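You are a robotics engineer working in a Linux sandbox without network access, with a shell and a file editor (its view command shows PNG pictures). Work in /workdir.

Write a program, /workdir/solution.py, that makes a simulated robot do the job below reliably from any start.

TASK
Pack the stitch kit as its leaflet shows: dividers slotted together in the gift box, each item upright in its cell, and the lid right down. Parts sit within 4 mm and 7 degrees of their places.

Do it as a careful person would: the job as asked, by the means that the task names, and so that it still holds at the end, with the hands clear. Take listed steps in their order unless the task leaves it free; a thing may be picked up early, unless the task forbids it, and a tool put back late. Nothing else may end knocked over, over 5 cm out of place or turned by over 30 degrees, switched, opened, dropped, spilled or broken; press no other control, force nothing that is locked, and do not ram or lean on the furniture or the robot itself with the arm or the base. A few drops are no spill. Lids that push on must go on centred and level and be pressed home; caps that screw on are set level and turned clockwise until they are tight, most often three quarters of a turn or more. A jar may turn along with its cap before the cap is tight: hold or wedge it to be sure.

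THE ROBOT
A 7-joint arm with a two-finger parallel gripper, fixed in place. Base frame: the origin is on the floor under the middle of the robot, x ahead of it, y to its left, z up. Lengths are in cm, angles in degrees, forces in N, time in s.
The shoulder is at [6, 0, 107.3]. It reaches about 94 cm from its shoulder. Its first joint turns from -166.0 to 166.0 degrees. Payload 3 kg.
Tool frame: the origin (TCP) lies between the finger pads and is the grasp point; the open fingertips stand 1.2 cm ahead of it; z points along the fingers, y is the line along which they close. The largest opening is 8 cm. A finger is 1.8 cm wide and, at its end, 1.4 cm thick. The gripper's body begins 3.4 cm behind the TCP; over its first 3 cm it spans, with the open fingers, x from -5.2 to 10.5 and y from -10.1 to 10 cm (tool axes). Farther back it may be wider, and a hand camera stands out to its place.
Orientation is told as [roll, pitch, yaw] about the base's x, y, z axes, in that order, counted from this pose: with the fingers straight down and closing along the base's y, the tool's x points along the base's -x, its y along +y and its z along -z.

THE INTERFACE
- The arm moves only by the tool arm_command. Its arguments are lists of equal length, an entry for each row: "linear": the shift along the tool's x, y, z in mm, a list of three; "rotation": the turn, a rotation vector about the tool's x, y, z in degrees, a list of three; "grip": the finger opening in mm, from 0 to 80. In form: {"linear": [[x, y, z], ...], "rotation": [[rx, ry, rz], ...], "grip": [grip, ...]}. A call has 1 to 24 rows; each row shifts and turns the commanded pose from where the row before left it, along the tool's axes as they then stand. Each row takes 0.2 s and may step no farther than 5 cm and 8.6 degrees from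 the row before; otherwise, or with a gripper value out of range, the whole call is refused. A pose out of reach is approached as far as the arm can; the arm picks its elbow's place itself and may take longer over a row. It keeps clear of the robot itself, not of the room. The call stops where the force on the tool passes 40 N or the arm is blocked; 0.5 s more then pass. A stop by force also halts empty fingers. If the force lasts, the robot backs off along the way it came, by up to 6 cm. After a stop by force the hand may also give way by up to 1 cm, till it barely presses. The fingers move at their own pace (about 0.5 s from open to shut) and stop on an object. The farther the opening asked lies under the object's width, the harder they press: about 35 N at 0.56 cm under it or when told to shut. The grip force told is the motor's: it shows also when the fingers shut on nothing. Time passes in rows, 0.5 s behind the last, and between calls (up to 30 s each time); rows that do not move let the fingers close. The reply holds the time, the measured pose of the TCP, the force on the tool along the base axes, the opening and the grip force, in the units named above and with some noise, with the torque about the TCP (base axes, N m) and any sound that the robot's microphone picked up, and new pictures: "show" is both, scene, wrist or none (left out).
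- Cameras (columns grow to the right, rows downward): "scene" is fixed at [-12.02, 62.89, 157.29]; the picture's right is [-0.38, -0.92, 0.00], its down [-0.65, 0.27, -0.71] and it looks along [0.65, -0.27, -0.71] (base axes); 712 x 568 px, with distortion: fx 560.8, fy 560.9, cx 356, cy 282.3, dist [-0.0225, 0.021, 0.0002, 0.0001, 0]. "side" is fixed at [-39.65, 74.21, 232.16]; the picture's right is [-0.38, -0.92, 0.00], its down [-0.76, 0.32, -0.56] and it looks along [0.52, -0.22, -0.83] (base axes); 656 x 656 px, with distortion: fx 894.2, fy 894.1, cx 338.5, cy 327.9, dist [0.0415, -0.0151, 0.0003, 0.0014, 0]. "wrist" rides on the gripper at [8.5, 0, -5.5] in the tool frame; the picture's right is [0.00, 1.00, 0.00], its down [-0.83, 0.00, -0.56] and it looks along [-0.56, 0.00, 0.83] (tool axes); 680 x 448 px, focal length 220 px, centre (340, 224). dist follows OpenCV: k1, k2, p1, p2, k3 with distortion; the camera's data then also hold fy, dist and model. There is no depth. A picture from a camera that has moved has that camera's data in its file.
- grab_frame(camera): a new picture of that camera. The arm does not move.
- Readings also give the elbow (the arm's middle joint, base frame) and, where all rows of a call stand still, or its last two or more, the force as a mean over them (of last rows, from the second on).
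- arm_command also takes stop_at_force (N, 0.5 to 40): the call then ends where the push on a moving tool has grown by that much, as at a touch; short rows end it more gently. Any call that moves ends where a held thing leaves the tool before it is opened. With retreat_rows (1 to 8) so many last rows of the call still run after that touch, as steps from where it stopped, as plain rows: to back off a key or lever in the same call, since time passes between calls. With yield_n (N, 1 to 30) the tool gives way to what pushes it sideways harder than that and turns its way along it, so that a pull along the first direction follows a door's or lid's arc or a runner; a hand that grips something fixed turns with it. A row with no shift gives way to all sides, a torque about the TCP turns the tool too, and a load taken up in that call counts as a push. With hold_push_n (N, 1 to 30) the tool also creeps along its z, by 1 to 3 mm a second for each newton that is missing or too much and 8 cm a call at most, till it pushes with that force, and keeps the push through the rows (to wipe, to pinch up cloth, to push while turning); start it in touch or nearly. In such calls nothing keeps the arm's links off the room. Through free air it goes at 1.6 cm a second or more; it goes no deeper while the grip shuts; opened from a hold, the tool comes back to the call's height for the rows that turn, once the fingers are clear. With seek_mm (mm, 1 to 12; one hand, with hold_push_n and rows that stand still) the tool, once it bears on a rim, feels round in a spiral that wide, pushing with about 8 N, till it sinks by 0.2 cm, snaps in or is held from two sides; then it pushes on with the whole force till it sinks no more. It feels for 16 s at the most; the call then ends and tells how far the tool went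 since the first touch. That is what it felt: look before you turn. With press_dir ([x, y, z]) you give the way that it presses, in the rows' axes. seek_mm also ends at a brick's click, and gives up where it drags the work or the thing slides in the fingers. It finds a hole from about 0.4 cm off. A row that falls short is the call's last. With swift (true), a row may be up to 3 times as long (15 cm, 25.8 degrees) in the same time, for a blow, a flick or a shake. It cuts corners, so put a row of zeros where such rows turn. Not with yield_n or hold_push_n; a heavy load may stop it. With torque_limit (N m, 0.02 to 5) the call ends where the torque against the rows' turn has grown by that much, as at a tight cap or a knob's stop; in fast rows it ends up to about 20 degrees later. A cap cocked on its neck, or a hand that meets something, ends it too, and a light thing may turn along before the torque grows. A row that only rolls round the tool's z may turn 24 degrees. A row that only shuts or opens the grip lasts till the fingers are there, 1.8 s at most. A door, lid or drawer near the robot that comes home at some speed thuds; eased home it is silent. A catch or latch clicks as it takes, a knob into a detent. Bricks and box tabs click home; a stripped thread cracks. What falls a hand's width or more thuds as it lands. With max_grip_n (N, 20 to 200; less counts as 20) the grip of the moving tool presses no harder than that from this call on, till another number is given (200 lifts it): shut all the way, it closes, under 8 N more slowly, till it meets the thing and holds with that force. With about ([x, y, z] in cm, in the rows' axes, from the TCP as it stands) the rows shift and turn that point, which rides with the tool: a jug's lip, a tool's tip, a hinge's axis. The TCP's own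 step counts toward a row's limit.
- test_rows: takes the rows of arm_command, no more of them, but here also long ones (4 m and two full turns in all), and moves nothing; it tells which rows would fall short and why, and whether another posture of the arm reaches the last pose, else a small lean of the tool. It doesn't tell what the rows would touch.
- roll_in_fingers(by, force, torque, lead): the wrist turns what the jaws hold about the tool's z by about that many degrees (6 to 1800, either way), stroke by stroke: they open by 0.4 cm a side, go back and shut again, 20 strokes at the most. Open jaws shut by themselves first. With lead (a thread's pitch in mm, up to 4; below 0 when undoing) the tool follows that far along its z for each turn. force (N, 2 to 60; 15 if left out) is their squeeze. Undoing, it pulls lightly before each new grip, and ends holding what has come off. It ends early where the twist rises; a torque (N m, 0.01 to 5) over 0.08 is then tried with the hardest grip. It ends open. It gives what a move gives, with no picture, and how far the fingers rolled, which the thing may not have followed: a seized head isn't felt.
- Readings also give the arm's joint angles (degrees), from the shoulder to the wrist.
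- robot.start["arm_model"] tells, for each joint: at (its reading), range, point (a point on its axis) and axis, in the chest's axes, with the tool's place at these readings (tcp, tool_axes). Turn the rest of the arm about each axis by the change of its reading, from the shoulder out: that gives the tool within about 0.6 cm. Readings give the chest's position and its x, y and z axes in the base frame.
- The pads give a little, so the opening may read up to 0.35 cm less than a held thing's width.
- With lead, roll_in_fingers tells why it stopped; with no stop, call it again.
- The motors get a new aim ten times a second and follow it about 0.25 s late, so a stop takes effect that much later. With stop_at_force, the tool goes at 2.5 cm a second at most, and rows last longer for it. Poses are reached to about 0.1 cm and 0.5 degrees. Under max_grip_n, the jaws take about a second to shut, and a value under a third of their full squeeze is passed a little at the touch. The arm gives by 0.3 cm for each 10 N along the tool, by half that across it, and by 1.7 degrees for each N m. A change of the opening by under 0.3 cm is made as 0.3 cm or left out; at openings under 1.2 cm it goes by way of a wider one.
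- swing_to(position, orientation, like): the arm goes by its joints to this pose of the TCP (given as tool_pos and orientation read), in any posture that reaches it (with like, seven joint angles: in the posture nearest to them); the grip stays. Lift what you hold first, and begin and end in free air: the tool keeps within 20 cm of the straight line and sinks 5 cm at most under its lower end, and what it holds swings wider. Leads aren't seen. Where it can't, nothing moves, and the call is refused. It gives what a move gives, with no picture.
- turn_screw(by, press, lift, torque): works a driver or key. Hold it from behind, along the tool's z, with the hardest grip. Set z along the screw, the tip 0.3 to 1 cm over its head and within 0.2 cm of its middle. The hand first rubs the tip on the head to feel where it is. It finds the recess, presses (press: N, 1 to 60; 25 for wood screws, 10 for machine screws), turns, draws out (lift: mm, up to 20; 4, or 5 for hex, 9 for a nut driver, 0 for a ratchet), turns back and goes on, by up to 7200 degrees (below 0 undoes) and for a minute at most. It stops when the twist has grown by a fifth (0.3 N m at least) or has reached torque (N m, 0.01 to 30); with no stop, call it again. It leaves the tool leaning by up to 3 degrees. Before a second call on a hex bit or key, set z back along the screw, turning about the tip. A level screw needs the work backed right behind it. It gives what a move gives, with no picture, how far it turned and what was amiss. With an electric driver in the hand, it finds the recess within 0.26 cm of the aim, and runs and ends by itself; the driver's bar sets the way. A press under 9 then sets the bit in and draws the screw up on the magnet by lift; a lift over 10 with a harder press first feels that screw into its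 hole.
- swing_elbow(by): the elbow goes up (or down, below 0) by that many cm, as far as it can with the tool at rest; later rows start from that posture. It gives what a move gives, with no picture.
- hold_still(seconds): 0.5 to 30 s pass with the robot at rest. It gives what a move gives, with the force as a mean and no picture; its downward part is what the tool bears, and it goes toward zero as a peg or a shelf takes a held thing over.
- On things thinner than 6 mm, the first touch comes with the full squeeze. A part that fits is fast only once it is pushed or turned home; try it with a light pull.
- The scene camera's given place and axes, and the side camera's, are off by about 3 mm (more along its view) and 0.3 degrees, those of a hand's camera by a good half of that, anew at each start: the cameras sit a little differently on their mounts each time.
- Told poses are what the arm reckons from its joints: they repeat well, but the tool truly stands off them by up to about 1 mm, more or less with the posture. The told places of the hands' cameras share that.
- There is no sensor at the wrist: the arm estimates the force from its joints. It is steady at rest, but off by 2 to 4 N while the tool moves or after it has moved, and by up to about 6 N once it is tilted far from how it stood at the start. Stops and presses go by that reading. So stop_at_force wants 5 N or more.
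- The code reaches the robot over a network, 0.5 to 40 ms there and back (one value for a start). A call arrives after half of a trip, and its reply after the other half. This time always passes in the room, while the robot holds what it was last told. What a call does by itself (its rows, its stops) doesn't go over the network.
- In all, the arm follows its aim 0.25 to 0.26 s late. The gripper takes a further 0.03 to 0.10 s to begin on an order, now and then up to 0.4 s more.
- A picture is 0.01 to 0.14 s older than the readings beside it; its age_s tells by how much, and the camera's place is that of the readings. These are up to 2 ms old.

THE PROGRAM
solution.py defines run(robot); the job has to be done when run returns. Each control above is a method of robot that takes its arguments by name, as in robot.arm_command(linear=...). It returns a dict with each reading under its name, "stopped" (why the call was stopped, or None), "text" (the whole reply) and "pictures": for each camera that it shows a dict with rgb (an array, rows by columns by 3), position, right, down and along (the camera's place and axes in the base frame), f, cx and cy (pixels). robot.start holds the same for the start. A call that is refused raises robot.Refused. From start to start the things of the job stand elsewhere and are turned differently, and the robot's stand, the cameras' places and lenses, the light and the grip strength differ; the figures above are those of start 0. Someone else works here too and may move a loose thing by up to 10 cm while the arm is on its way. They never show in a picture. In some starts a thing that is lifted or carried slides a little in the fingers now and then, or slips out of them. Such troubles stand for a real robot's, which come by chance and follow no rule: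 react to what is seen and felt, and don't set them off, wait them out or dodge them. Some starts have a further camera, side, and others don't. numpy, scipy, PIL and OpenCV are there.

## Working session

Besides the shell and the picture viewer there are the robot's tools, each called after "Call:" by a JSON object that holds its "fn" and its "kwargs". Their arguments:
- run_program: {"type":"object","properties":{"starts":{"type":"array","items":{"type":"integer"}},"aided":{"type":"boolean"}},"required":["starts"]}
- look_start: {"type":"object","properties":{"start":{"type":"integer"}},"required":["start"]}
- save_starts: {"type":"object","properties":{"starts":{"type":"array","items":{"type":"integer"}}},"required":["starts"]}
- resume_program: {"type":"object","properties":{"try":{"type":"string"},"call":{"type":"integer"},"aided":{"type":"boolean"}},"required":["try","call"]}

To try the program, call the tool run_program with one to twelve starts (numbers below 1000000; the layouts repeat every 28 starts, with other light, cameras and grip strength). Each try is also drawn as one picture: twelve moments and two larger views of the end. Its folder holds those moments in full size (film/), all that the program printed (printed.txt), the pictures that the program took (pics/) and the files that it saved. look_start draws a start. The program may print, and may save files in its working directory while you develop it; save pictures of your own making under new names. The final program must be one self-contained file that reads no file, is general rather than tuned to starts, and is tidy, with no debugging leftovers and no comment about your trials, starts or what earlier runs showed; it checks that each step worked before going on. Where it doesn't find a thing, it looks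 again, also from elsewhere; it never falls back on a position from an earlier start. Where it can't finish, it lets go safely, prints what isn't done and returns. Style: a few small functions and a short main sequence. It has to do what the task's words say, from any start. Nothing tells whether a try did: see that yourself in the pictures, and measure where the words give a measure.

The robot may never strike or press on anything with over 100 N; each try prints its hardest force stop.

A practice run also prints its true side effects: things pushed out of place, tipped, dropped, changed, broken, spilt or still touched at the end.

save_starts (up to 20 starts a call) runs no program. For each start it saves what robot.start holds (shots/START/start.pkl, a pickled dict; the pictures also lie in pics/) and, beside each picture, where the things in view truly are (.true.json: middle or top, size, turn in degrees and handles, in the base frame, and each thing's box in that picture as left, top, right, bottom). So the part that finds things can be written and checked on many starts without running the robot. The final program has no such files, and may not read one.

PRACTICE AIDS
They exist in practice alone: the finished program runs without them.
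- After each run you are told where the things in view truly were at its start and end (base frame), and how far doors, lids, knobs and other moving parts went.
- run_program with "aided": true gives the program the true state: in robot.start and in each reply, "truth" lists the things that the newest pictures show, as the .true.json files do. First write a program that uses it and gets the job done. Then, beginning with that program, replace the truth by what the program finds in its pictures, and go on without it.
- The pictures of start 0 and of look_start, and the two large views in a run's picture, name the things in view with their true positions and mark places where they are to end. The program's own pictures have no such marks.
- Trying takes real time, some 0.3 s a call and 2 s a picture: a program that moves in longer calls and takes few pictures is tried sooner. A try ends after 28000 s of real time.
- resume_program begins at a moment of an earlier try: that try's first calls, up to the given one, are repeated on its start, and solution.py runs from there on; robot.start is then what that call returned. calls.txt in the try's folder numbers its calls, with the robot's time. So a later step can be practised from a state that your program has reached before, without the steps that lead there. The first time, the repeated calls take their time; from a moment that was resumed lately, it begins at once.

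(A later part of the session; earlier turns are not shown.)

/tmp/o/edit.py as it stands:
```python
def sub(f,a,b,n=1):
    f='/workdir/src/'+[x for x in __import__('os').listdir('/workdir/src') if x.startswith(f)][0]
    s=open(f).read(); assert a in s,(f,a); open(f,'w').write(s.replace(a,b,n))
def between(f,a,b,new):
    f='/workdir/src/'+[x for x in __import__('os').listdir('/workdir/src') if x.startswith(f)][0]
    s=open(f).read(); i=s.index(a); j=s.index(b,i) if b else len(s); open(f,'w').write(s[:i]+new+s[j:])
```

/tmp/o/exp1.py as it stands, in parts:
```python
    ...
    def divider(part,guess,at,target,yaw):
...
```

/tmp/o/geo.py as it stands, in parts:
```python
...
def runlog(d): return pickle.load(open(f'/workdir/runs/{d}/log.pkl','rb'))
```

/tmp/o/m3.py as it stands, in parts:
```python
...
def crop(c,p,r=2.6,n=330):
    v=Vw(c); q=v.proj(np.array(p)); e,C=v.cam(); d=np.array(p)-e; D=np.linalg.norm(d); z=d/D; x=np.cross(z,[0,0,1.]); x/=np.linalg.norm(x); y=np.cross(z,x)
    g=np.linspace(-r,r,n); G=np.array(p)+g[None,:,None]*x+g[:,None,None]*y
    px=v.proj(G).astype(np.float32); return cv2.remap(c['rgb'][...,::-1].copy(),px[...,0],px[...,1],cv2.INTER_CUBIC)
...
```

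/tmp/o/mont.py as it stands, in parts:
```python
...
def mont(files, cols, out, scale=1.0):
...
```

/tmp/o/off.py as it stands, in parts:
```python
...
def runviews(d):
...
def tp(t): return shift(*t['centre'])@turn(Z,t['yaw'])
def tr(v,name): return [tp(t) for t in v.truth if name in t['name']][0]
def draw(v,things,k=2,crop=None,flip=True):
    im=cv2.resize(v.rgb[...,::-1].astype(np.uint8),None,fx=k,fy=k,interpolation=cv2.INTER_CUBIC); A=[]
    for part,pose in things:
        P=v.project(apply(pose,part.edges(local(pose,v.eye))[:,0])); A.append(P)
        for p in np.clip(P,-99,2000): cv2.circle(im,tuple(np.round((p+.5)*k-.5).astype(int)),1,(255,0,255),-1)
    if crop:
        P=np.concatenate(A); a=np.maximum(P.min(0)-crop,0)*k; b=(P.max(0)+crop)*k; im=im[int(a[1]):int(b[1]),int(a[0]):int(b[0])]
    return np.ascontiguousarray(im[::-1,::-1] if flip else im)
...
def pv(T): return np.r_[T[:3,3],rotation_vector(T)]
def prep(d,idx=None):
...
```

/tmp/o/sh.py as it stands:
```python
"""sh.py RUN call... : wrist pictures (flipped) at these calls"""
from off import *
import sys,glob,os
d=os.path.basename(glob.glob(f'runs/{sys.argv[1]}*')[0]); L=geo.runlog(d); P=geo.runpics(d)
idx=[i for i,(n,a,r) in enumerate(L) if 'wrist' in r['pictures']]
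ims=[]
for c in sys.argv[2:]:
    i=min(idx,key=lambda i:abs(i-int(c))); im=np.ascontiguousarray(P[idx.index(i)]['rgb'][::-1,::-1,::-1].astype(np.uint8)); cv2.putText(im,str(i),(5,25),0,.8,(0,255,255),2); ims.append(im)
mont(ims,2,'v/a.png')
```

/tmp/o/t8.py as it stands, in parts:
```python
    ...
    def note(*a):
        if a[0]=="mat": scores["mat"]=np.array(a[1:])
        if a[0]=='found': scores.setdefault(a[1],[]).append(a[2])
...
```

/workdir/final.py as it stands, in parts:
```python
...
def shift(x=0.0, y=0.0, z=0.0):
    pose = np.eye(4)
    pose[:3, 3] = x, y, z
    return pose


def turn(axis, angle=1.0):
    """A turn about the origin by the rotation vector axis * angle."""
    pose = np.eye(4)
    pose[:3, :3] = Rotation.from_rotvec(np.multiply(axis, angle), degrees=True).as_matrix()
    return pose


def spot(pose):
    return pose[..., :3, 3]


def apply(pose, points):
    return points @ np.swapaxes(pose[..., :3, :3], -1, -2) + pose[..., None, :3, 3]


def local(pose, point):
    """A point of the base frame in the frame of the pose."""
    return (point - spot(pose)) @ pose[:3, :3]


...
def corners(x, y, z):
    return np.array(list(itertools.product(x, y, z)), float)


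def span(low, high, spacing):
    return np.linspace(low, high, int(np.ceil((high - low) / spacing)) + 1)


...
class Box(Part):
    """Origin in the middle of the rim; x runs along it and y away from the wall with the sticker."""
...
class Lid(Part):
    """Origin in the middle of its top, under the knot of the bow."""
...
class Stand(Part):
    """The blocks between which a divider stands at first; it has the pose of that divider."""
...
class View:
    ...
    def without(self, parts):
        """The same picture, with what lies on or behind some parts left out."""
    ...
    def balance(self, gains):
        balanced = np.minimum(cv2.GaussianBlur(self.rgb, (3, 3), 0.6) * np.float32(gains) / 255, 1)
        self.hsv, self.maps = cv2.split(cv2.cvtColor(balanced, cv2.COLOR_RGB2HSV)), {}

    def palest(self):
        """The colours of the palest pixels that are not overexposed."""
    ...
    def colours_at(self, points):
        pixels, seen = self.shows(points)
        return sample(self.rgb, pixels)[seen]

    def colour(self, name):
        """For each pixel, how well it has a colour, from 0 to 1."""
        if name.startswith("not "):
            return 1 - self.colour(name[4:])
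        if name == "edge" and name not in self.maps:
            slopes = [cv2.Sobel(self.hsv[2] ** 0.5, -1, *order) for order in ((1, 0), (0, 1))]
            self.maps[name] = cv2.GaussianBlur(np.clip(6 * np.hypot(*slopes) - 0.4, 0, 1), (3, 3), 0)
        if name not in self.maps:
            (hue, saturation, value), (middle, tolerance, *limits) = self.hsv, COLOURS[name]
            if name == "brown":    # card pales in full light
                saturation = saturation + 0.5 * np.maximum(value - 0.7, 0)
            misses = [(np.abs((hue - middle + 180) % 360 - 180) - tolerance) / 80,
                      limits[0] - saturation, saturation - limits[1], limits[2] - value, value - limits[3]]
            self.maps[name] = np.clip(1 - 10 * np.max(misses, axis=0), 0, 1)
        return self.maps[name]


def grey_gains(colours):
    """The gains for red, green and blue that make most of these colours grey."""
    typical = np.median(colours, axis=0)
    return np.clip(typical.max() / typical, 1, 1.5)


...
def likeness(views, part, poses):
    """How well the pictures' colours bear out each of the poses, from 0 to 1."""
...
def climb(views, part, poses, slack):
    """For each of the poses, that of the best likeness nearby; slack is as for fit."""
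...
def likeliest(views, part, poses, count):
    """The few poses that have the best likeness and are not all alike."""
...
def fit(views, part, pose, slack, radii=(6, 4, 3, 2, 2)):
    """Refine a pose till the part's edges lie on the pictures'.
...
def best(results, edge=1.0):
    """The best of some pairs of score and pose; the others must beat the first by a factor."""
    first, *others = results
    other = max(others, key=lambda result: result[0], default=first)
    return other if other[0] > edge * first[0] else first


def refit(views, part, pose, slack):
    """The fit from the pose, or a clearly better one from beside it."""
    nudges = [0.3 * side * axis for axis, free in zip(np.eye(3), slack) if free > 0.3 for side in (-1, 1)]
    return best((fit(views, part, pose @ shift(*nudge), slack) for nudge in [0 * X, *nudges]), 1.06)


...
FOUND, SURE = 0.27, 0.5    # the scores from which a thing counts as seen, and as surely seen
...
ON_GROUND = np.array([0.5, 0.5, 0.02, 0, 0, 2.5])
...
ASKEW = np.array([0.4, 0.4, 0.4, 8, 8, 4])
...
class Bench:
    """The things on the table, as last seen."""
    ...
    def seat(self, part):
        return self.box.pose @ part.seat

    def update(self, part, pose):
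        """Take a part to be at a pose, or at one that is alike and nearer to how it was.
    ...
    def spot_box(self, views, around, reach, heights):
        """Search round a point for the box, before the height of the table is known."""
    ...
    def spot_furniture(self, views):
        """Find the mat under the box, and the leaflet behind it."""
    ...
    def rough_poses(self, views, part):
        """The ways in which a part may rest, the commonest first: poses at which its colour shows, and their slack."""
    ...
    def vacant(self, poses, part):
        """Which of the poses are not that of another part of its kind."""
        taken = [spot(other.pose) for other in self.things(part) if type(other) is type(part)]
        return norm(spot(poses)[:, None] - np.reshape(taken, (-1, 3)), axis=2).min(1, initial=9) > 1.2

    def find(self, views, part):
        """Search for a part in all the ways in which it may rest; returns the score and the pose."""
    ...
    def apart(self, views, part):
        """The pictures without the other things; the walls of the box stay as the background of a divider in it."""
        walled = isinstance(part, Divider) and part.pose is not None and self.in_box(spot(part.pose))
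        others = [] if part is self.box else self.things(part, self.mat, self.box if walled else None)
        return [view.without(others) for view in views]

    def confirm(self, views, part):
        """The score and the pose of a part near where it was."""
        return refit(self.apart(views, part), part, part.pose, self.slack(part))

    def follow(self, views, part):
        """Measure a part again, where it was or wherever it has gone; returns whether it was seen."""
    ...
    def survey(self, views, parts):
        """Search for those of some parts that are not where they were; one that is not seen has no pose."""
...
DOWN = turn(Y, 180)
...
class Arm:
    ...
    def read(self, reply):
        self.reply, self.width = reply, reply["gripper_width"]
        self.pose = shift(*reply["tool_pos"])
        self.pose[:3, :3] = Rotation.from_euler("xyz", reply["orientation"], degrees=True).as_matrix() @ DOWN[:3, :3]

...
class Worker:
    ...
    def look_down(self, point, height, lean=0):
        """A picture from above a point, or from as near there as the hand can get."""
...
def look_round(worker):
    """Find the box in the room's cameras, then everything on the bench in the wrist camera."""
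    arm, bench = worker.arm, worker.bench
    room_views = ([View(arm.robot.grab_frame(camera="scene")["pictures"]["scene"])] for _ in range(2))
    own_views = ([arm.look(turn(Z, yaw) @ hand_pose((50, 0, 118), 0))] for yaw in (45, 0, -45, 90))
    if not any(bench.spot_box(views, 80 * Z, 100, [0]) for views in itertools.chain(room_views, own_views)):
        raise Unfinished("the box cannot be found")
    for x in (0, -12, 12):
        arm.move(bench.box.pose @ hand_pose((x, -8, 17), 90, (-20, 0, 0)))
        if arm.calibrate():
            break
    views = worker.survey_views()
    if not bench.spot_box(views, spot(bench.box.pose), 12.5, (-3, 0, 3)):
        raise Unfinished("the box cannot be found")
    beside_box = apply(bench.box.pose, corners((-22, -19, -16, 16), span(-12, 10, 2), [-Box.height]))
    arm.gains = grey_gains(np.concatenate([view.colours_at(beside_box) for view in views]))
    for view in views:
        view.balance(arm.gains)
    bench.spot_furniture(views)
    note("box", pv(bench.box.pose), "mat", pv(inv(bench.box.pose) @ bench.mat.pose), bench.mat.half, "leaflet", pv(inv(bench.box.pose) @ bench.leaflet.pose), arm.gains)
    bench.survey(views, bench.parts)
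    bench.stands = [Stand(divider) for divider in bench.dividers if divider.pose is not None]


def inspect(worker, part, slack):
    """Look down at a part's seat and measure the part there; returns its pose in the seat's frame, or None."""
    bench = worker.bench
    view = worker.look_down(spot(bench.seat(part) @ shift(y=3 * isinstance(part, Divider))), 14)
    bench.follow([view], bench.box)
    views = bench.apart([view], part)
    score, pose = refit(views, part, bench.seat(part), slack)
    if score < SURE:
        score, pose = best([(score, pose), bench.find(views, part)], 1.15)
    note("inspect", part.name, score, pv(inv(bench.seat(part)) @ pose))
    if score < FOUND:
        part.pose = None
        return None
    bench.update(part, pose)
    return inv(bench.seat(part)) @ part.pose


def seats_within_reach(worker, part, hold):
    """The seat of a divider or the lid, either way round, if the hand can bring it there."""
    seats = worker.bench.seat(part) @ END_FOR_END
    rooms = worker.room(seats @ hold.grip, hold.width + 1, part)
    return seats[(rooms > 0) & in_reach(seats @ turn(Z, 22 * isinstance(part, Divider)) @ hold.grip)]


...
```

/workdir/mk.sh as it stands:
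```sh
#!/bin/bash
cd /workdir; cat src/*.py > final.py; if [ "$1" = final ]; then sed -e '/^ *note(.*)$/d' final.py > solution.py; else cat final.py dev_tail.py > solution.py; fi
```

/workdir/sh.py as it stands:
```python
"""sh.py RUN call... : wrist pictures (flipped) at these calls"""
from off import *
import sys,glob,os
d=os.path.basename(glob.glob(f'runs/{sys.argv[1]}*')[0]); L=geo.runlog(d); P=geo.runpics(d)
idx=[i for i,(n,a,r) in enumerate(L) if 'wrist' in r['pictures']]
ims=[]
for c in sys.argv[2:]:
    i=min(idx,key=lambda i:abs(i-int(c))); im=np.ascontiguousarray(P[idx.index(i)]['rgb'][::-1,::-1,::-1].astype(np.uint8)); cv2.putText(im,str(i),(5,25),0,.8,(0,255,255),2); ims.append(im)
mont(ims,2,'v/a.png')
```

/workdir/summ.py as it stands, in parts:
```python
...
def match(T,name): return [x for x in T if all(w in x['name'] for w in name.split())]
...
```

```bash
cd /workdir && export OMP_NUM_THREADS=1 OPENBLAS_NUM_THREADS=1 && cat > t25.py <<'E'
from off import *
import re,glob,os
def nums(s): return [float(x) for x in re.findall(r'-?\d+\.\d*',s)]
def tool(r):
    p=shift(*r['tool_pos']); p[:3,:3]=Rotation.from_euler("xyz",r["orientation"],degrees=True).as_matrix()@DOWN[:3,:3]; return p
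for d in sorted(sum([[os.path.basename(x) for x in glob.glob(f'runs/{a}*')] for a in sys.argv[1:]],[])):
    V,T,views,b=prep(d); N=open(f'runs/{d}/notes.txt').read().split('\n'); L=geo.runlog(d)
    if not any('held lid' in q for q in N): continue
    q=[q for q in N if 'take lid' in q][-1]; tk=nums(q); grip=shift(*tk[1:4])@turn(tk[4:7])@DOWN
    lid=Lid(); print(d)
    for q in N:
        if not q: continue
        i=int(q.split(']')[0][1:])
        if 'held lid' in q:
            v=V[i]; starts = v.tool@inv(grip) @ np.array([turn(axis, angle) for axis in (X, Y) for angle in (0, -5, 5)])
            s,p=best(fit([v], lid, start, ASKEW / 2, (24, 16, 12, 9, 6, 4, 3, 2, 2)) for start in starts); grip=inv(p)@v.tool
            tb=tr(v,'gift box')@shift(z=2.3); s,pb=fit([v.without([type('L',(Lid,),{'pose':p})()])],b.box,tb,ON_GROUND); print('   ',i,'box slant vs true',pv(inv(tb)@pb))
        if re.match(r'\[\d+\] lid -?\d',q):
            for j in range(i-3,i+1):
                r=L[j][2]; t0=[x for x in L[i-3][2]['truth'] if 'box' in x['name']][0]; tb=tp(t0)@shift(z=2.3+.28)
                e=inv(tb)@tool(r)@inv(grip); e=e@turn(Z,180*(e[0,0]<0))
                print('   ',j,pv(e),r['ft_force'],[x['centre'] for x in r['truth'] if 'box' in x['name']])
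E
python t25.py 020
```

```text
020_start10
    244 box slant vs true [-0.06  0.06  0.01  0.    0.   -0.26]
    245 [ 0.01  0.04  2.97 -0.09  0.11 -0.07] [-2.2, -1.1, -1.4] [[60.1, 38.6, 77.2]]
    246 [ 0.01  0.03  2.55 -0.09  0.11 -0.07] [-1.5, -0.5, -1.2] [[60.1, 38.6, 77.2]]
    247 [ 0.    0.02  2.01 -0.09  0.11 -0.07] [-1.5, -0.9, -2.0] [[60.1, 38.6, 77.2]]
    248 [ 0.05  0.08 -0.06  0.32 -0.58 -0.15] [-1.6, 0.3, -0.8] [[60.3, 38.6, 77.2]]
020_start11
    239 box slant vs true [-0.06  0.1   0.01 -0.    0.   -0.35]
    240 box slant vs true [-0.06  0.1   0.01 -0.    0.   -0.3 ]
    247 box slant vs true [-0.05  0.06  0.03  0.    0.   -0.33]
    248 [-0.09  0.08  3.09 -0.12 -0.26 -0.52] [-2.7, 2.3, -0.7] [[58.8, 31.6, 77.2]]
    249 [-0.11  0.07  2.56 -0.12 -0.26 -0.52] [-1.5, 0.5, -1.8] [[58.8, 31.6, 77.2]]
    250 [-0.08  0.04  2.04  0.28  0.05  0.  ] [-1.6, -0.4, -1.7] [[58.8, 31.6, 77.2]]
    251 [-0.12  0.05  1.32 -0.02  0.04 -0.11] [0.4, 2.2, 0.3] [[58.9, 31.6, 77.2]]
    253 box slant vs true [-0.09  0.06  0.04  0.    0.   -0.4 ]
    254 [ 0.02  0.24  3.1  -0.13  0.27 -0.25] [-1.1, 0.6, -1.2] [[58.9, 31.6, 77.2]]
    255 [-0.12  0.23  2.54  0.18 -0.13 -0.23] [-0.3, 1.1, -2.5] [[58.9, 31.6, 77.2]]
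    256 [-0.09  0.16  2.1   0.18 -0.13 -0.23] [-2.0, 0.3, -2.6] [[58.9, 31.6, 77.2]]
    257 [-0.11  0.28  1.45 -0.12 -0.03 -0.65] [-2.1, 2.5, -0.4] [[58.9, 31.6, 77.2]]
    259 box slant vs true [-0.05  0.06  0.03  0.    0.   -0.42]
    260 [-0.04 -0.32  3.02 -0.2   0.25 -0.28] [-0.5, 1.9, -1.9] [[58.9, 31.6, 77.2]]
    261 [-0.02 -0.22  2.59  0.11 -0.14 -0.25] [-1.3, 0.3, -0.6] [[58.9, 31.6, 77.2]]
    262 [-0.05 -0.16  2.09  0.11 -0.14 -0.25] [-3.0, 0.5, -0.5] [[58.9, 31.6, 77.2]]
    263 [-0.05 -0.12 -0.14  0.21 -0.24 -0.35] [-3.8, 1.2, 8.3] [[58.9, 31.5, 77.2]]
020_start14
    235 box slant vs true [-0.07  0.04  0.02  0.    0.    0.16]
    236 [-0.02  0.06  2.99 -0.06  0.    0.17] [0.0, 1.0, 1.1] [[63.3, 35.1, 77.2]]
    237 [ 0.09  0.03  2.57 -0.06  0.    0.17] [1.2, 0.5, 1.7] [[63.3, 35.1, 77.2]]
    238 [ 0.05  0.04  2.02 -0.06  0.    0.17] [2.0, 1.0, -0.3] [[63.3, 35.1, 77.2]]
    239 [-0.    0.04  1.33 -0.06  0.    0.17] [1.7, 0.7, 1.6] [[63.4, 35.1, 77.2]]
    241 box slant vs true [ 0.    0.08  0.03  0.    0.   -0.13]
    242 [ 0.03  0.2   3.11  0.23 -0.23  0.53] [1.0, 0.1, 0.0] [[63.4, 35.1, 77.2]]
    243 [ 0.05  0.21  2.52  0.23 -0.23  0.53] [1.0, -0.6, 1.0] [[63.4, 35.1, 77.2]]
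    244 [-0.1   0.22  1.97 -0.18 -0.04  0.11] [1.6, 0.6, 1.6] [[63.4, 35.1, 77.2]]
    245 [-0.02  0.24  1.35 -0.28  0.16  0.1 ] [0.0, 0.8, 0.9] [[63.5, 35.0, 77.2]]
    247 box slant vs true [-0.05  0.09  0.04  0.    0.   -0.22]
    248 [-0.21 -0.29  3.01  0.11 -0.03  0.19] [2.2, -0.4, 0.6] [[63.5, 35.0, 77.2]]
    249 [-0.2  -0.21  2.53  0.11 -0.03  0.19] [2.5, -0.2, 0.3] [[63.5, 35.0, 77.2]]
    250 [-0.16 -0.2   2.03  0.11 -0.03  0.19] [2.0, 0.1, 0.5] [[63.5, 35.0, 77.2]]
    251 [-0.13 -0.12 -0.09  0.32 -0.22  0.4 ] [-0.3, -1.1, 8.1] [[63.4, 35.0, 77.2]]
020_start15
    232 box slant vs true [ 0.07  0.01  0.    0.   -0.    0.63]
    233 [ 0.03 -0.1   3.15 -0.04  0.11  0.74] [-0.7, -2.9, 0.2] [[56.3, 28.1, 77.2]]
    234 [ 0.02 -0.06  2.54 -0.04  0.11  0.24] [0.0, -0.8, 1.0] [[56.3, 28.1, 77.2]]
    235 [ 0.05 -0.07  2.   -0.04  0.11  0.24] [0.3, 0.4, 0.8] [[56.3, 28.1, 77.2]]
    236 [ 0.05  0.03  0.01  0.16 -0.19  0.74] [2.4, -1.9, 3.1] [[56.4, 28.1, 77.2]]
020_start9
    234 box slant vs true [-0.19  0.21  0.01  0.    0.    0.33]
    235 [-0.05  0.04  3.18  0.12  0.13  0.25] [-2.6, 0.3, 1.2] [[53.0, 45.9, 77.2]]
    236 [0.12 0.03 2.65 0.12 0.13 0.25] [-2.7, -0.3, 1.6] [[53.0, 45.9, 77.2]]
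    237 [-0.05  0.01  2.08 -0.28 -0.18  0.24] [-2.3, -0.5, 1.3] [[53.0, 45.9, 77.2]]
    238 [ 0.08  0.08  0.08  0.02 -0.07  0.25] [-1.1, 1.2, 2.9] [[53.0, 45.9, 77.2]]
```

```bash
cd /workdir && export OMP_NUM_THREADS=1 OPENBLAS_NUM_THREADS=1 && sed -i '/^from scipy.optimize/,$d' t24.py && echo "print(cost(.045,.8,11.37,6.1,True)); print([(oy,round(cost(.045,.8,11.37,oy),4)) for oy in (6.0,6.05,6.1,6.15,6.2)])" >> t24.py && python t24.py
```

```text
020_start10 on vs true box [ 0.17  0.06  0.   -0.39 -0.02 -0.39]
020_start11 on vs true box [ 0.12  0.14  0.   -0.12 -0.01 -0.41]
020_start14 on vs true box [ 0.1   0.1   0.02 -0.01 -0.02  0.4 ]
020_start9 on vs true box [ 0.11  0.17  0.03 -0.33  0.01  0.21]
020_start15 on vs true box [-0.1  -0.01 -0.04 -0.26  0.15  0.7 ]
020_start10 pre 0.85 [ 0.    0.   -0.02 -0.11 -0.    0.01]
020_start10 held 0.78 [-0.    0.   -0.01 -0.09 -0.03  0.02]
020_start10 on 0.84 [ 0.    0.01 -0.03  0.1  -0.   -0.  ]
020_start11 pre 0.85 [-0.01 -0.   -0.03 -0.15  0.    0.  ]
020_start11 held 0.80 [-0.01  0.   -0.02 -0.1  -0.05  0.02]
020_start11 on 0.85 [ 0.    0.01 -0.03  0.1  -0.   -0.  ]
020_start14 pre 0.84 [-0.01 -0.   -0.03 -0.13  0.01  0.  ]
020_start14 held 0.80 [-0.    0.   -0.01 -0.08 -0.04  0.02]
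020_start14 on 0.84 [-0.    0.01 -0.03  0.1  -0.01 -0.  ]
020_start9 pre 0.85 [-0.01  0.   -0.   -0.    0.02  0.  ]
020_start9 held 0.74 [ 0.01  0.   -0.01 -0.01 -0.06 -0.01]
020_start9 on 0.84 [ 0.    0.01 -0.03  0.1  -0.    0.  ]
020_start15 pre 0.83 [-0.01  0.   -0.   -0.02  0.02  0.  ]
020_start15 held 0.48 [-0.01  0.   -0.01 -0.03  0.05  0.  ]
020_start15 on 0.84 [-0.    0.01 -0.02  0.1  -0.   -0.01]
0.033575320100874176
[(6.0, np.float64(0.0663)), (6.05, np.float64(0.0411)), (6.1, np.float64(0.0336)), (6.15, np.float64(0.06)), (6.2, np.float64(0.0821))]
```

```bash
cd /workdir && export OMP_NUM_THREADS=1 OPENBLAS_NUM_THREADS=1 && cat > t26.py <<'E'
from off import *
import re,glob,os,collections
R=collections.defaultdict(list)
for d in sorted(sum([[os.path.basename(x) for x in glob.glob(f'runs/{a}*')] for a in sys.argv[1:]],[])):
    V,T,views,b=prep(d); N=open(f'runs/{d}/notes.txt').read().split('\n')
    rr=collections.defaultdict(list)
    for q in N:
        if 'follow gift box' not in q: continue
        i=int(q.split(']')[0][1:]); v=V.get(i)
        if v is None or v.width<7.9: continue
        tb=tr(v,'gift box')@shift(z=2.3); s,p=fit([v],b.box,tb,ON_GROUND*[1,1,5,1,1,1]); e=pv(inv(tb)@p); c=local(tb,v.eye)
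        if s>.6 and c[2]<16: rr[(int(round(c[0]/6)),int(round(c[1]/3)))].append(e[[0,1,2,5]])
    tb=tp(T[0])@shift(z=2.3); s,p=fit(views,b.box,tb,ON_GROUND*[1,1,5,1,1,1]); rr['survey']=[pv(inv(tb)@p)[[0,1,2,5]]]
    for k in rr: R[k].append(np.mean(rr[k],0))
for k in sorted(R,key=str): print(k,len(R[k]),np.mean(R[k],0).round(3),np.std(R[k],0).round(3))
E
python t26.py 020 012 011 010
```

```text
(-1, -1) 18 [ 0.03  0.    0.03 -0.09] [0.05 0.06 0.05 0.15]
(-1, -2) 11 [0.04 0.03 0.04 0.12] [0.04 0.04 0.03 0.35]
(-1, 0) 18 [0.04 0.02 0.02 0.1 ] [0.04 0.07 0.04 0.29]
(-2, -1) 18 [ 0.01  0.    0.04 -0.01] [0.04 0.07 0.04 0.29]
(0, -1) 18 [ 0.03  0.01  0.02 -0.01] [0.04 0.05 0.05 0.2 ]
(0, -2) 10 [0.03 0.02 0.03 0.13] [0.04 0.06 0.04 0.37]
(0, 0) 19 [0.03 0.01 0.02 0.02] [0.05 0.05 0.04 0.21]
(0, 1) 1 [0.01 0.06 0.02 0.04] [0. 0. 0. 0.]
(1, -1) 13 [0.04 0.01 0.03 0.16] [0.04 0.05 0.05 0.25]
(1, -2) 8 [0.03 0.04 0.04 0.06] [0.04 0.04 0.04 0.33]
(1, 0) 17 [0.03 0.01 0.01 0.08] [0.04 0.06 0.04 0.31]
survey 20 [0.04 0.03 0.02 0.01] [0.07 0.06 0.04 0.06]
```

```bash
cd /workdir && export OMP_NUM_THREADS=1 OPENBLAS_NUM_THREADS=1 && cat t8.py edit.py mont.py; python sh.py 020_start14 4 5 6 7; cp v/a.png v/b.png; python sh.py 020_start10 4 5 6 7
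```

```text
from off import *
import time,sys,multiprocessing as mp
def one(d):
    scores={}
    def note(*a):
        if a[0]=="mat": scores["mat"]=np.array(a[1:])
        if a[0]=='found': scores.setdefault(a[1],[]).append(a[2])
    S.note=note
    V=runviews(d); T=geo.runlog(d)[0][2]['truth']; views=[V[k] for k in list(V)[slice(1,4) if d[:3]=='006' else slice(2,7) if d<'011' else slice(2,8)]]
    t0=time.time(); b=Bench(); tb=tp(T[0])@shift(z=2.3)
    b.spot_box(views,spot(tb)+.7,5,(-3,0,3))
    ring=apply(b.box.pose, corners((-22, -19, -16, 16), span(-12, 10, 2), [-Box.height]))
    g=grey_gains(np.concatenate([v.colours_at(ring) for v in views]))
    for v in views: v.balance(g)
    b.spot_furniture(views)
    b.survey(views,b.parts)
    o=f"{d} {time.time()-t0:.0f}s box {pv(inv(tb)@b.box.pose)[[0,1,2,5]]} mat {pv(inv(tb)@b.mat.pose)[[0,1,5]]} {b.mat.half} {scores['mat']} "
    out=[]
    for p in [b.lid,*b.dividers,*b.items]:
        t=[x for x in T if all(w in x['name'] for w in p.name.split())]
        if p.pose is None: out.append(f"{p.name} MISSING"); continue
        s=scores[p.name].pop(0); t=min(t,key=lambda x:norm(spot(p.pose)-x['centre'])) if t else None
        e=norm(spot(p.pose)-t['centre']) if t else 0; ti=tilt_of(p.pose)
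        if s<.55 or e>.35 or ti>1 or (t and t['tilt']>3): out.append(f"{p.name.split()[0]} {s:.2f} e{e:.1f}"+(f" t{ti:.0f}/{t['tilt'] if t else ''}" if ti>1 or (t and t['tilt']>3) else ''))
    return o+'; '.join(out), draw(views[0],[(p,p.pose) for p in [b.mat,b.box,b.lid,*b.dividers,*b.items] if p.pose is not None],1)
if __name__=='__main__':
    import glob,os
    ds=sorted(sum([[os.path.basename(x) for x in glob.glob(f'runs/{a}*')] for a in sys.argv[1:]],[]))
    with mp.Pool(2) as P: R=P.map(one,ds,1)
    for o,_ in R: print(o)
    mont([r[1] for r in R],2,'v/a.png')
def sub(f,a,b,n=1):
    f='/workdir/src/'+[x for x in __import__('os').listdir('/workdir/src') if x.startswith(f)][0]
    s=open(f).read(); assert a in s,(f,a); open(f,'w').write(s.replace(a,b,n))
def between(f,a,b,new):
    f='/workdir/src/'+[x for x in __import__('os').listdir('/workdir/src') if x.startswith(f)][0]
    s=open(f).read(); i=s.index(a); j=s.index(b,i) if b else len(s); open(f,'w').write(s[:i]+new+s[j:])
import sys, cv2, numpy as np
def mont(files, cols, out, scale=1.0):
    ims=[cv2.imread(f) if isinstance(f,str) else f for f in files]
    ims=[cv2.resize(i,None,fx=scale,fy=scale,interpolation=cv2.INTER_AREA if scale<1 else cv2.INTER_CUBIC) for i in ims]
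    h=max(i.shape[0] for i in ims); w=max(i.shape[1] for i in ims)
    rows=(len(ims)+cols-1)//cols
    M=np.zeros((rows*h,cols*w,3),np.uint8)
    for k,i in enumerate(ims):
        M[(k//cols)*h:(k//cols)*h+i.shape[0],(k%cols)*w:(k%cols)*w+i.shape[1]]=i
    cv2.imwrite(out,M)
if __name__=='__main__':
    mont(sys.argv[4:],int(sys.argv[2]),sys.argv[1],float(sys.argv[3]))
```

View /workdir/v/b.png

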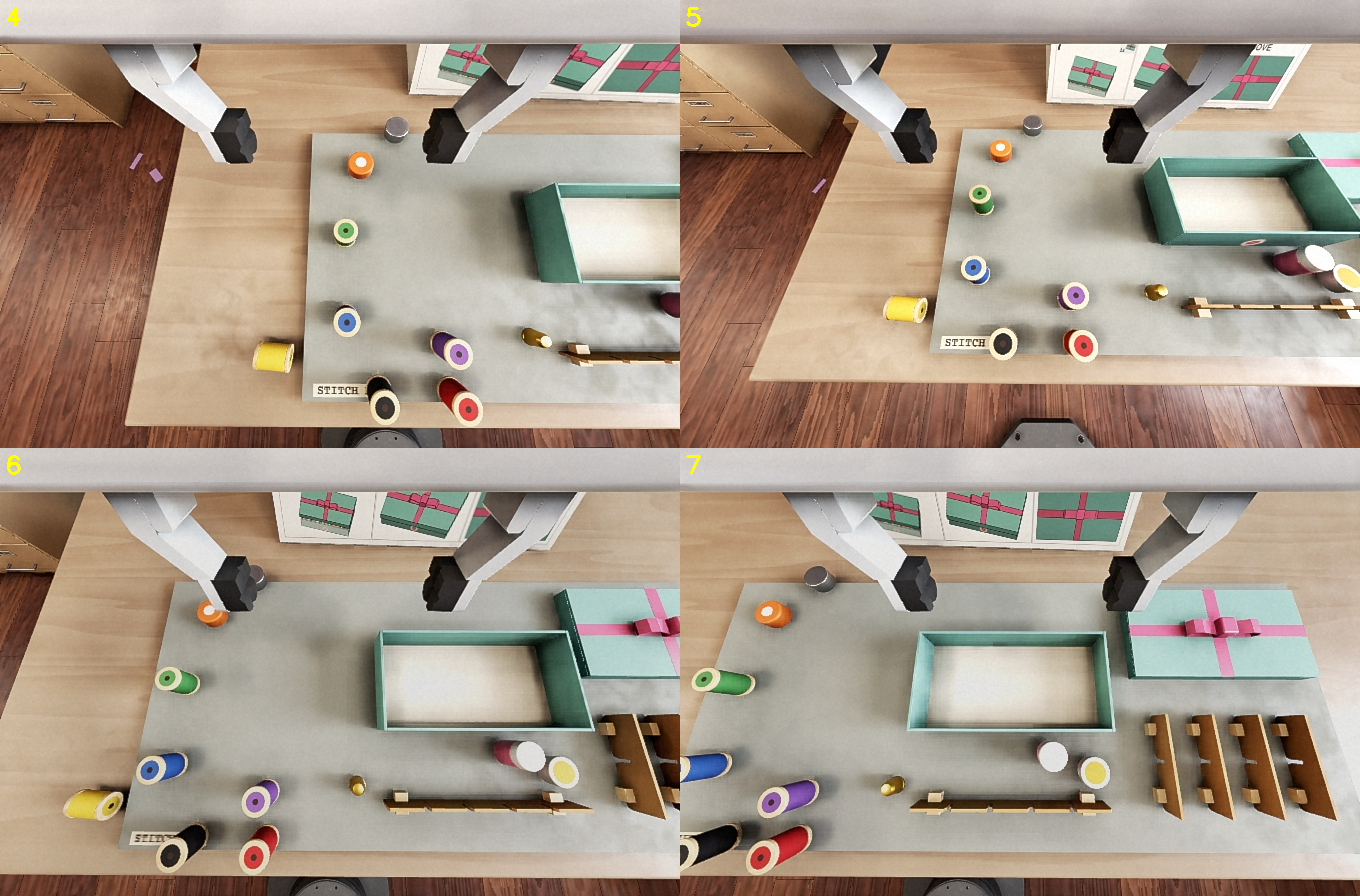

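View /workdir/v/a.png

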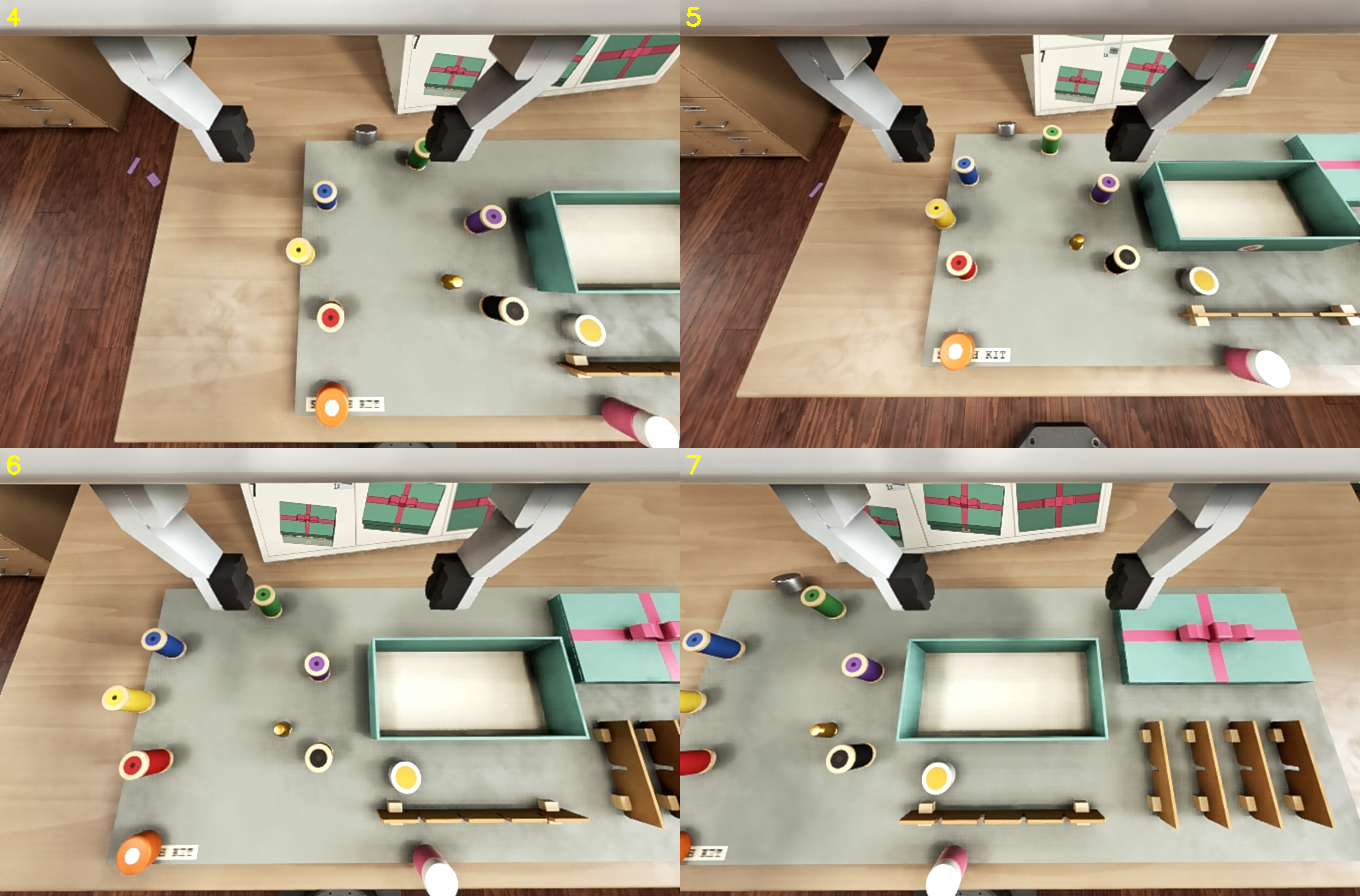

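```bash
cd /workdir && export OMP_NUM_THREADS=1 OPENBLAS_NUM_THREADS=1 && cp -r src old/src_020 && python - <<'E'
from edit import *
sub('30','''        self.hsv, self.maps = cv2.split(cv2.cvtColor(balanced, cv2.COLOR_RGB2HSV)), {}
''','''        self.hsv, self.maps = cv2.split(cv2.cvtColor(balanced, cv2.COLOR_RGB2HSV)), {}
        self.glare = np.clip(10 * np.median(balanced, axis=2) - 9, 0, 1)
''')
between('30','            if name == "brown":','            self.maps[name] = np.clip(1 - 10','''            unpaled = saturation * (1 + 1.5 * self.glare) + (name == "brown") * 0.5 * np.maximum(value - 0.7, 0)
            misses = [(np.abs((hue - middle + 180) % 360 - 180) - tolerance) / 80,
                      limits[0] - unpaled, saturation - limits[1], limits[2] - value, value - limits[3]]
''')
sub('30','"""For each pixel, how well it has a colour, from 0 to 1."""','"""For each pixel, how well it has a colour, from 0 to 1; allows for colours paling in full light."""')
sub('70','''    bench.survey(views, bench.parts)
    bench.stands = [Stand(divider) for divider in bench.dividers if divider.pose is not None]
''','''    bench.survey(views, bench.dividers)
    bench.stands = [Stand(divider) for divider in bench.dividers if divider.pose is not None]
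    bench.survey(views, bench.parts)
''')
between('70','def inspect','def seats_within','''def inspect(worker, part, slack):
    """Look down at a part's seat and measure the part there; returns its pose in the seat's frame, or None."""
    bench, views = worker.bench, []
    for y in (3 * isinstance(part, Divider), -6):
        views.append(worker.look_down(spot(bench.box.pose @ shift(*spot(part.seat) + y * Y)), 14))
        bench.follow(views, bench.box)
        score, pose = refit(bench.apart(views, part), part, bench.seat(part), slack)
        if score > SURE:
            break
    else:
        score, pose = best([(score, pose), bench.find(bench.apart(views, part), part)], 1.15)
    note("inspect", part.name, score, pv(inv(bench.seat(part)) @ pose))
    if score < FOUND:
        part.pose = None
        return None
    bench.update(part, pose)
    return inv(bench.seat(part)) @ part.pose


''')
E
sed -i 's/    b.survey(views,b.parts)/    b.survey(views,b.dividers); b.stands=[Stand(x) for x in b.dividers if x.pose is not None]; b.survey(views,b.parts)/; s/s=scores\[p.name\].pop(0)/s=scores[p.name].pop(0) if "short" in p.name else scores[p.name][-1]/' t8.py; ./mk.sh; python -c "
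import numpy as np,time
a=np.random.rand(448,680,3).astype('f4');t=time.time();np.median(a,axis=2);print(time.time()-t)"; time python t8.py 020 010_start4 012_start4
```

```text
0.04110002517700195
010_start4 59s box [ 0.13 -0.03 -0.02  0.02] mat [ 0.11 -1.49 -0.06] [40. 17.] [0.58] green 0.41 e1.4 t90/0; red 0.69 e0.3 t90/90; white 0.67 e0.0 t29/
012_start4 47s box [ 0.12 -0.03  0.01 -0.04] mat [ 0.11 -1.52 -0.05] [40. 17.] [0.61] red 0.67 e0.3 t90/90; white 0.64 e0.0 t29/
020_start10 78s box [ 0.02  0.03  0.03 -0.05] mat [-0.02 -1.47 -0.09] [40. 17.] [0.62] pin 0.49 e18.6 t0/31
020_start11 31s box [-0.04  0.1   0.04  0.04] mat [-0.06 -1.38  0.06] [40. 17.] [0.64] 
020_start13 48s box [-0.05  0.13  0.03  0.06] mat [-0.07 -1.81 -0.22] [40. 17.] [0.48] bead 0.45 e0.2
020_start14 34s box [0.03 0.04 0.02 0.  ] mat [ 0.01 -1.41 -0.02] [40. 17.] [0.56] yellow 0.78 e0.1 t90/90
020_start15 54s box [-0.02 -0.04 -0.02 -0.01] mat [-0.05 -1.56 -0.  ] [40. 17.] [0.63] short divider MISSING; tape 0.66 e0.1 t21/23
020_start9 53s box [0.01 0.07 0.08 0.07] mat [-0.03 -1.43  0.02] [40. 17.] [0.53] pin 0.60 e0.0 t31/30
real	3m59.321s
user	7m14.171s
sys	0m2.885s
```

```bash
cd /workdir && export OMP_NUM_THREADS=1 OPENBLAS_NUM_THREADS=1 && cat > t27.py <<'E'
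from off import *
import sys
d=sys.argv[1]
V=runviews(d); T=geo.runlog(d)[0][2]['truth']; views=[V[k] for k in list(V)[slice(2,7) if d<'011' else slice(2,8)]]
b=Bench(); tb=tp(T[0])@shift(z=2.3)
b.spot_box(views,spot(tb)+.7,5,(-3,0,3))
g=grey_gains(np.concatenate([v.colours_at(apply(b.box.pose, corners((-22, -19, -16, 16), span(-12, 10, 2), [-Box.height]))) for v in views]))
for v in views: v.balance(g)
b.spot_furniture(views)
S.note=lambda *a:print(*[np.round(x,2) if not isinstance(x,str) else x for x in a])
b.survey(views,b.dividers); b.stands=[Stand(x) for x in b.dividers if x.pose is not None]
print([round(b.confirm(views,x)[0],2) for x in b.dividers if x.pose is not None])
b.survey(views,b.parts)
mont([draw(v,[(p,p.pose) for p in [b.lid,*b.dividers,*b.items] if p.pose is not None],1) for v in views],2,sys.argv[2])
E
python t27.py 020_start15 v/a.png > v/a.txt & python t27.py 010_start4 v/b.png | grep -v "spool 0.[78]"; wait; head -14 v/a.txt; grep found runs/020_start15/notes.txt | head -7
```

```text
found long divider 0.62 [ -0.06 -13.48  -3.09] 0.0
found short divider 0.68 [27.84 -9.01 -3.  ] 0.0
found short divider 0.64 [22.63 -9.02 -3.  ] 0.0
found short divider 0.65 [17.44 -9.   -2.99] 0.0
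found short divider 0.6 [33.06 -9.02 -3.04] 0.0
[np.float64(0.64), np.float64(0.71), np.float64(0.7), np.float64(0.7), np.float64(0.66)]
found lid 0.89 [26.45  6.94 -2.6 ] 0.0
found red spool 0.69 [-27.3  18.5  -4.2] 90.0
found tape measure 0.81 [-24.31  -6.44  -3.77] 0.0
found thimble 0.73 [-15.02  -8.55  -3.54] 0.0
found bead pot 0.86 [-29.97   8.98  -2.83] 0.0
found white tin 0.67 [  2.67 -19.22  -3.9 ] 29.49
found pin tin 0.73 [-34.98  -8.3   -3.79] 0.0
found green spool 0.41 [-17.83  12.81  -3.29] 90.0
found long divider 0.57 [  0.01 -13.51  -3.11] 0.0
found short divider 0.76 [27.91 -8.99 -3.06] 0.0
found short divider 0.76 [33.09 -9.   -3.12] 0.0
found short divider 0.7 [17.51 -8.98 -3.05] 0.0
[np.float64(0.59), np.float64(0.8), np.float64(0.81), np.float64(0.73)]
found lid 0.63 [27.55  4.61 -2.76] 0.0
found purple spool 0.76 [-28.25   7.17  -2.59] 0.0
found blue spool 0.71 [-32.05  12.64  -2.6 ] 0.0
found green spool 0.71 [-22.47  13.38  -2.63] 0.0
found yellow spool 0.82 [-30.73 -13.6   -2.58] 0.0
found red spool 0.73 [-35.23   0.69  -2.59] 0.0
found tape measure 0.66 [-24.24 -19.64  -3.98] 21.05
found thimble 0.7 [-28.61  -5.01  -3.48] 0.0
found bead pot 0.72 [-5.5  -9.6  -2.72] 0.0
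[9] found lid 0.59 [27.55  4.61 -2.76] 0.00
[9] found long divider 0.57 [  0.02 -13.5   -3.09] 0.00
[9] found short divider 0.76 [33.09 -9.   -3.12] 0.00
[9] found short divider 0.76 [27.91 -8.99 -3.06] 0.00
[9] found short divider 0.70 [17.51 -8.98 -3.04] 0.00
[9] found short divider 0.71 [22.71 -8.98 -3.06] 0.00
[9] found purple spool 0.76 [-28.25   7.18  -2.6 ] 0.00
```

```bash
cd /workdir && export OMP_NUM_THREADS=1 OPENBLAS_NUM_THREADS=1 && cat > t28.py <<'E'
exec(open('t27.py').read().split("S.note=")[0])
name=sys.argv[2]
rest=[p for p in b.parts if p.name!='lid']
for p in rest:
    c=[t for t in T if all(w in t['name'] for w in p.name.split()) and not t.get('used')]
    if c and c[0]['tilt']<2: c[0]['used']=1; p.pose=tp(c[0])
part=[p for p in rest if name in p.name][int(sys.argv[3])]; true=part.pose; part.pose=None
W=b.apart(views,part); poses,slack=next(b.rough_poses(W,part)); poses=poses[b.vacant(poses,part)]
print('true',local(tb,spot(true)),likeness(W,part,true[None]),[round(likeness([w],part,true[None])[0],2) for w in W],refit(W,part,true,slack)[0],len(poses))
near=poses[norm(spot(poses-true),axis=1)<.6]; print('near',len(near),likeness(W,part,near).max(initial=0))
c=likeliest(W,part,poses,14)
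for p,q in zip(c,climb(W,part,c,slack)): print(pv(inv(true)@p)[[0,1,2,5]],likeness(W,part,np.array([p,q])),fit(W,part,q,slack)[0].round(2))
mont([crop(w,part,true,part.colour or 'brown',3,40) for w in W],3,sys.argv[4])
E
python t28.py 020_start15 short 1 v/a.png > v/a.txt & python t28.py 010_start4 green 0 v/b.png; wait; cat v/a.txt; python -c "
from mont import mont; mont(['v/a.png','v/b.png'],1,'v/c.png')"
```

```text
true [-17.96  11.6   -2.7 ] [0.48] [np.float64(0.31), np.float64(0.48), np.float64(0.31), np.float64(0.32), np.float64(0.33)] 0.3101815234859044 59
near 6 0.6859196506585336
[  0.14   0.56  -0.02 157.94] [0.69 0.71] 0.31
[  0.05   1.67  -0.02 157.94] [0.55 0.71] 0.31
[ -0.98   0.47  -0.02 157.94] [0.54 0.71] 0.31
[  0.89   2.41  -0.02 157.94] [0.52 0.71] 0.31
[ -0.42  -0.83  -0.02 157.94] [0.49 0.51] 0.31
[  0.88  -0.28  -0.02 157.94] [0.48 0.71] 0.31
[  1.44   1.11  -0.02 157.94] [0.45 0.71] 0.31
[ -1.06   1.59  -0.02 157.94] [0.41 0.7 ] 0.31
[  0.97  -1.39  -0.02 157.94] [0.4  0.53] 0.13
[  0.15   3.25  -0.02 157.94] [0.38 0.58] 0.32
[ -1.82  -0.27  -0.02 157.94] [0.33 0.51] 0.31
true [22.7  -8.98 -3.1 ] [0.93] [np.float64(0.31), np.float64(0.31), np.float64(0.3), np.float64(0.9), np.float64(0.9), np.float64(0.79)] 0.7065794143925869 5256
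near 48 0.9139753845399454
[-0.08 -0.25 -0.02 -0.  ] [0.91 0.94] 0.64
[-1.58 -0.25 -0.02 -0.  ] [0.79 0.93] 0.7
[ 1.42 -4.75 -0.02 15.  ] [0.78 0.91] 0.73
[-0.58  0.75 -0.02 -0.  ] [0.78 0.94] 0.64
[  0.92   0.25  -0.02 -15.  ] [0.77 0.91] 0.64
[ -1.58  -9.75  -0.02 -15.  ] [0.76 0.84] 0.37
[-0.58 -9.25 -0.02 -0.  ] [0.73 0.93] 0.43
[ -1.58  -4.75  -0.02 -15.  ] [0.73 0.89] 0.66
[ -1.58   5.75  -0.02 -15.  ] [0.73 0.86] 0.5
[ 1.42 -9.75 -0.02 15.  ] [0.73 0.87] 0.48
[ -2.08   0.75  -0.02 -15.  ] [0.72 0.82] 0.27
[  3.42  -8.25  -0.02 -75.  ] [0.72 0.79] 0.06
[ 2.42 -4.25 -0.02 15.  ] [0.72 0.84] 0.29
[ 0.92  6.25 -0.02 -0.  ] [0.72 0.94] 0.5
```

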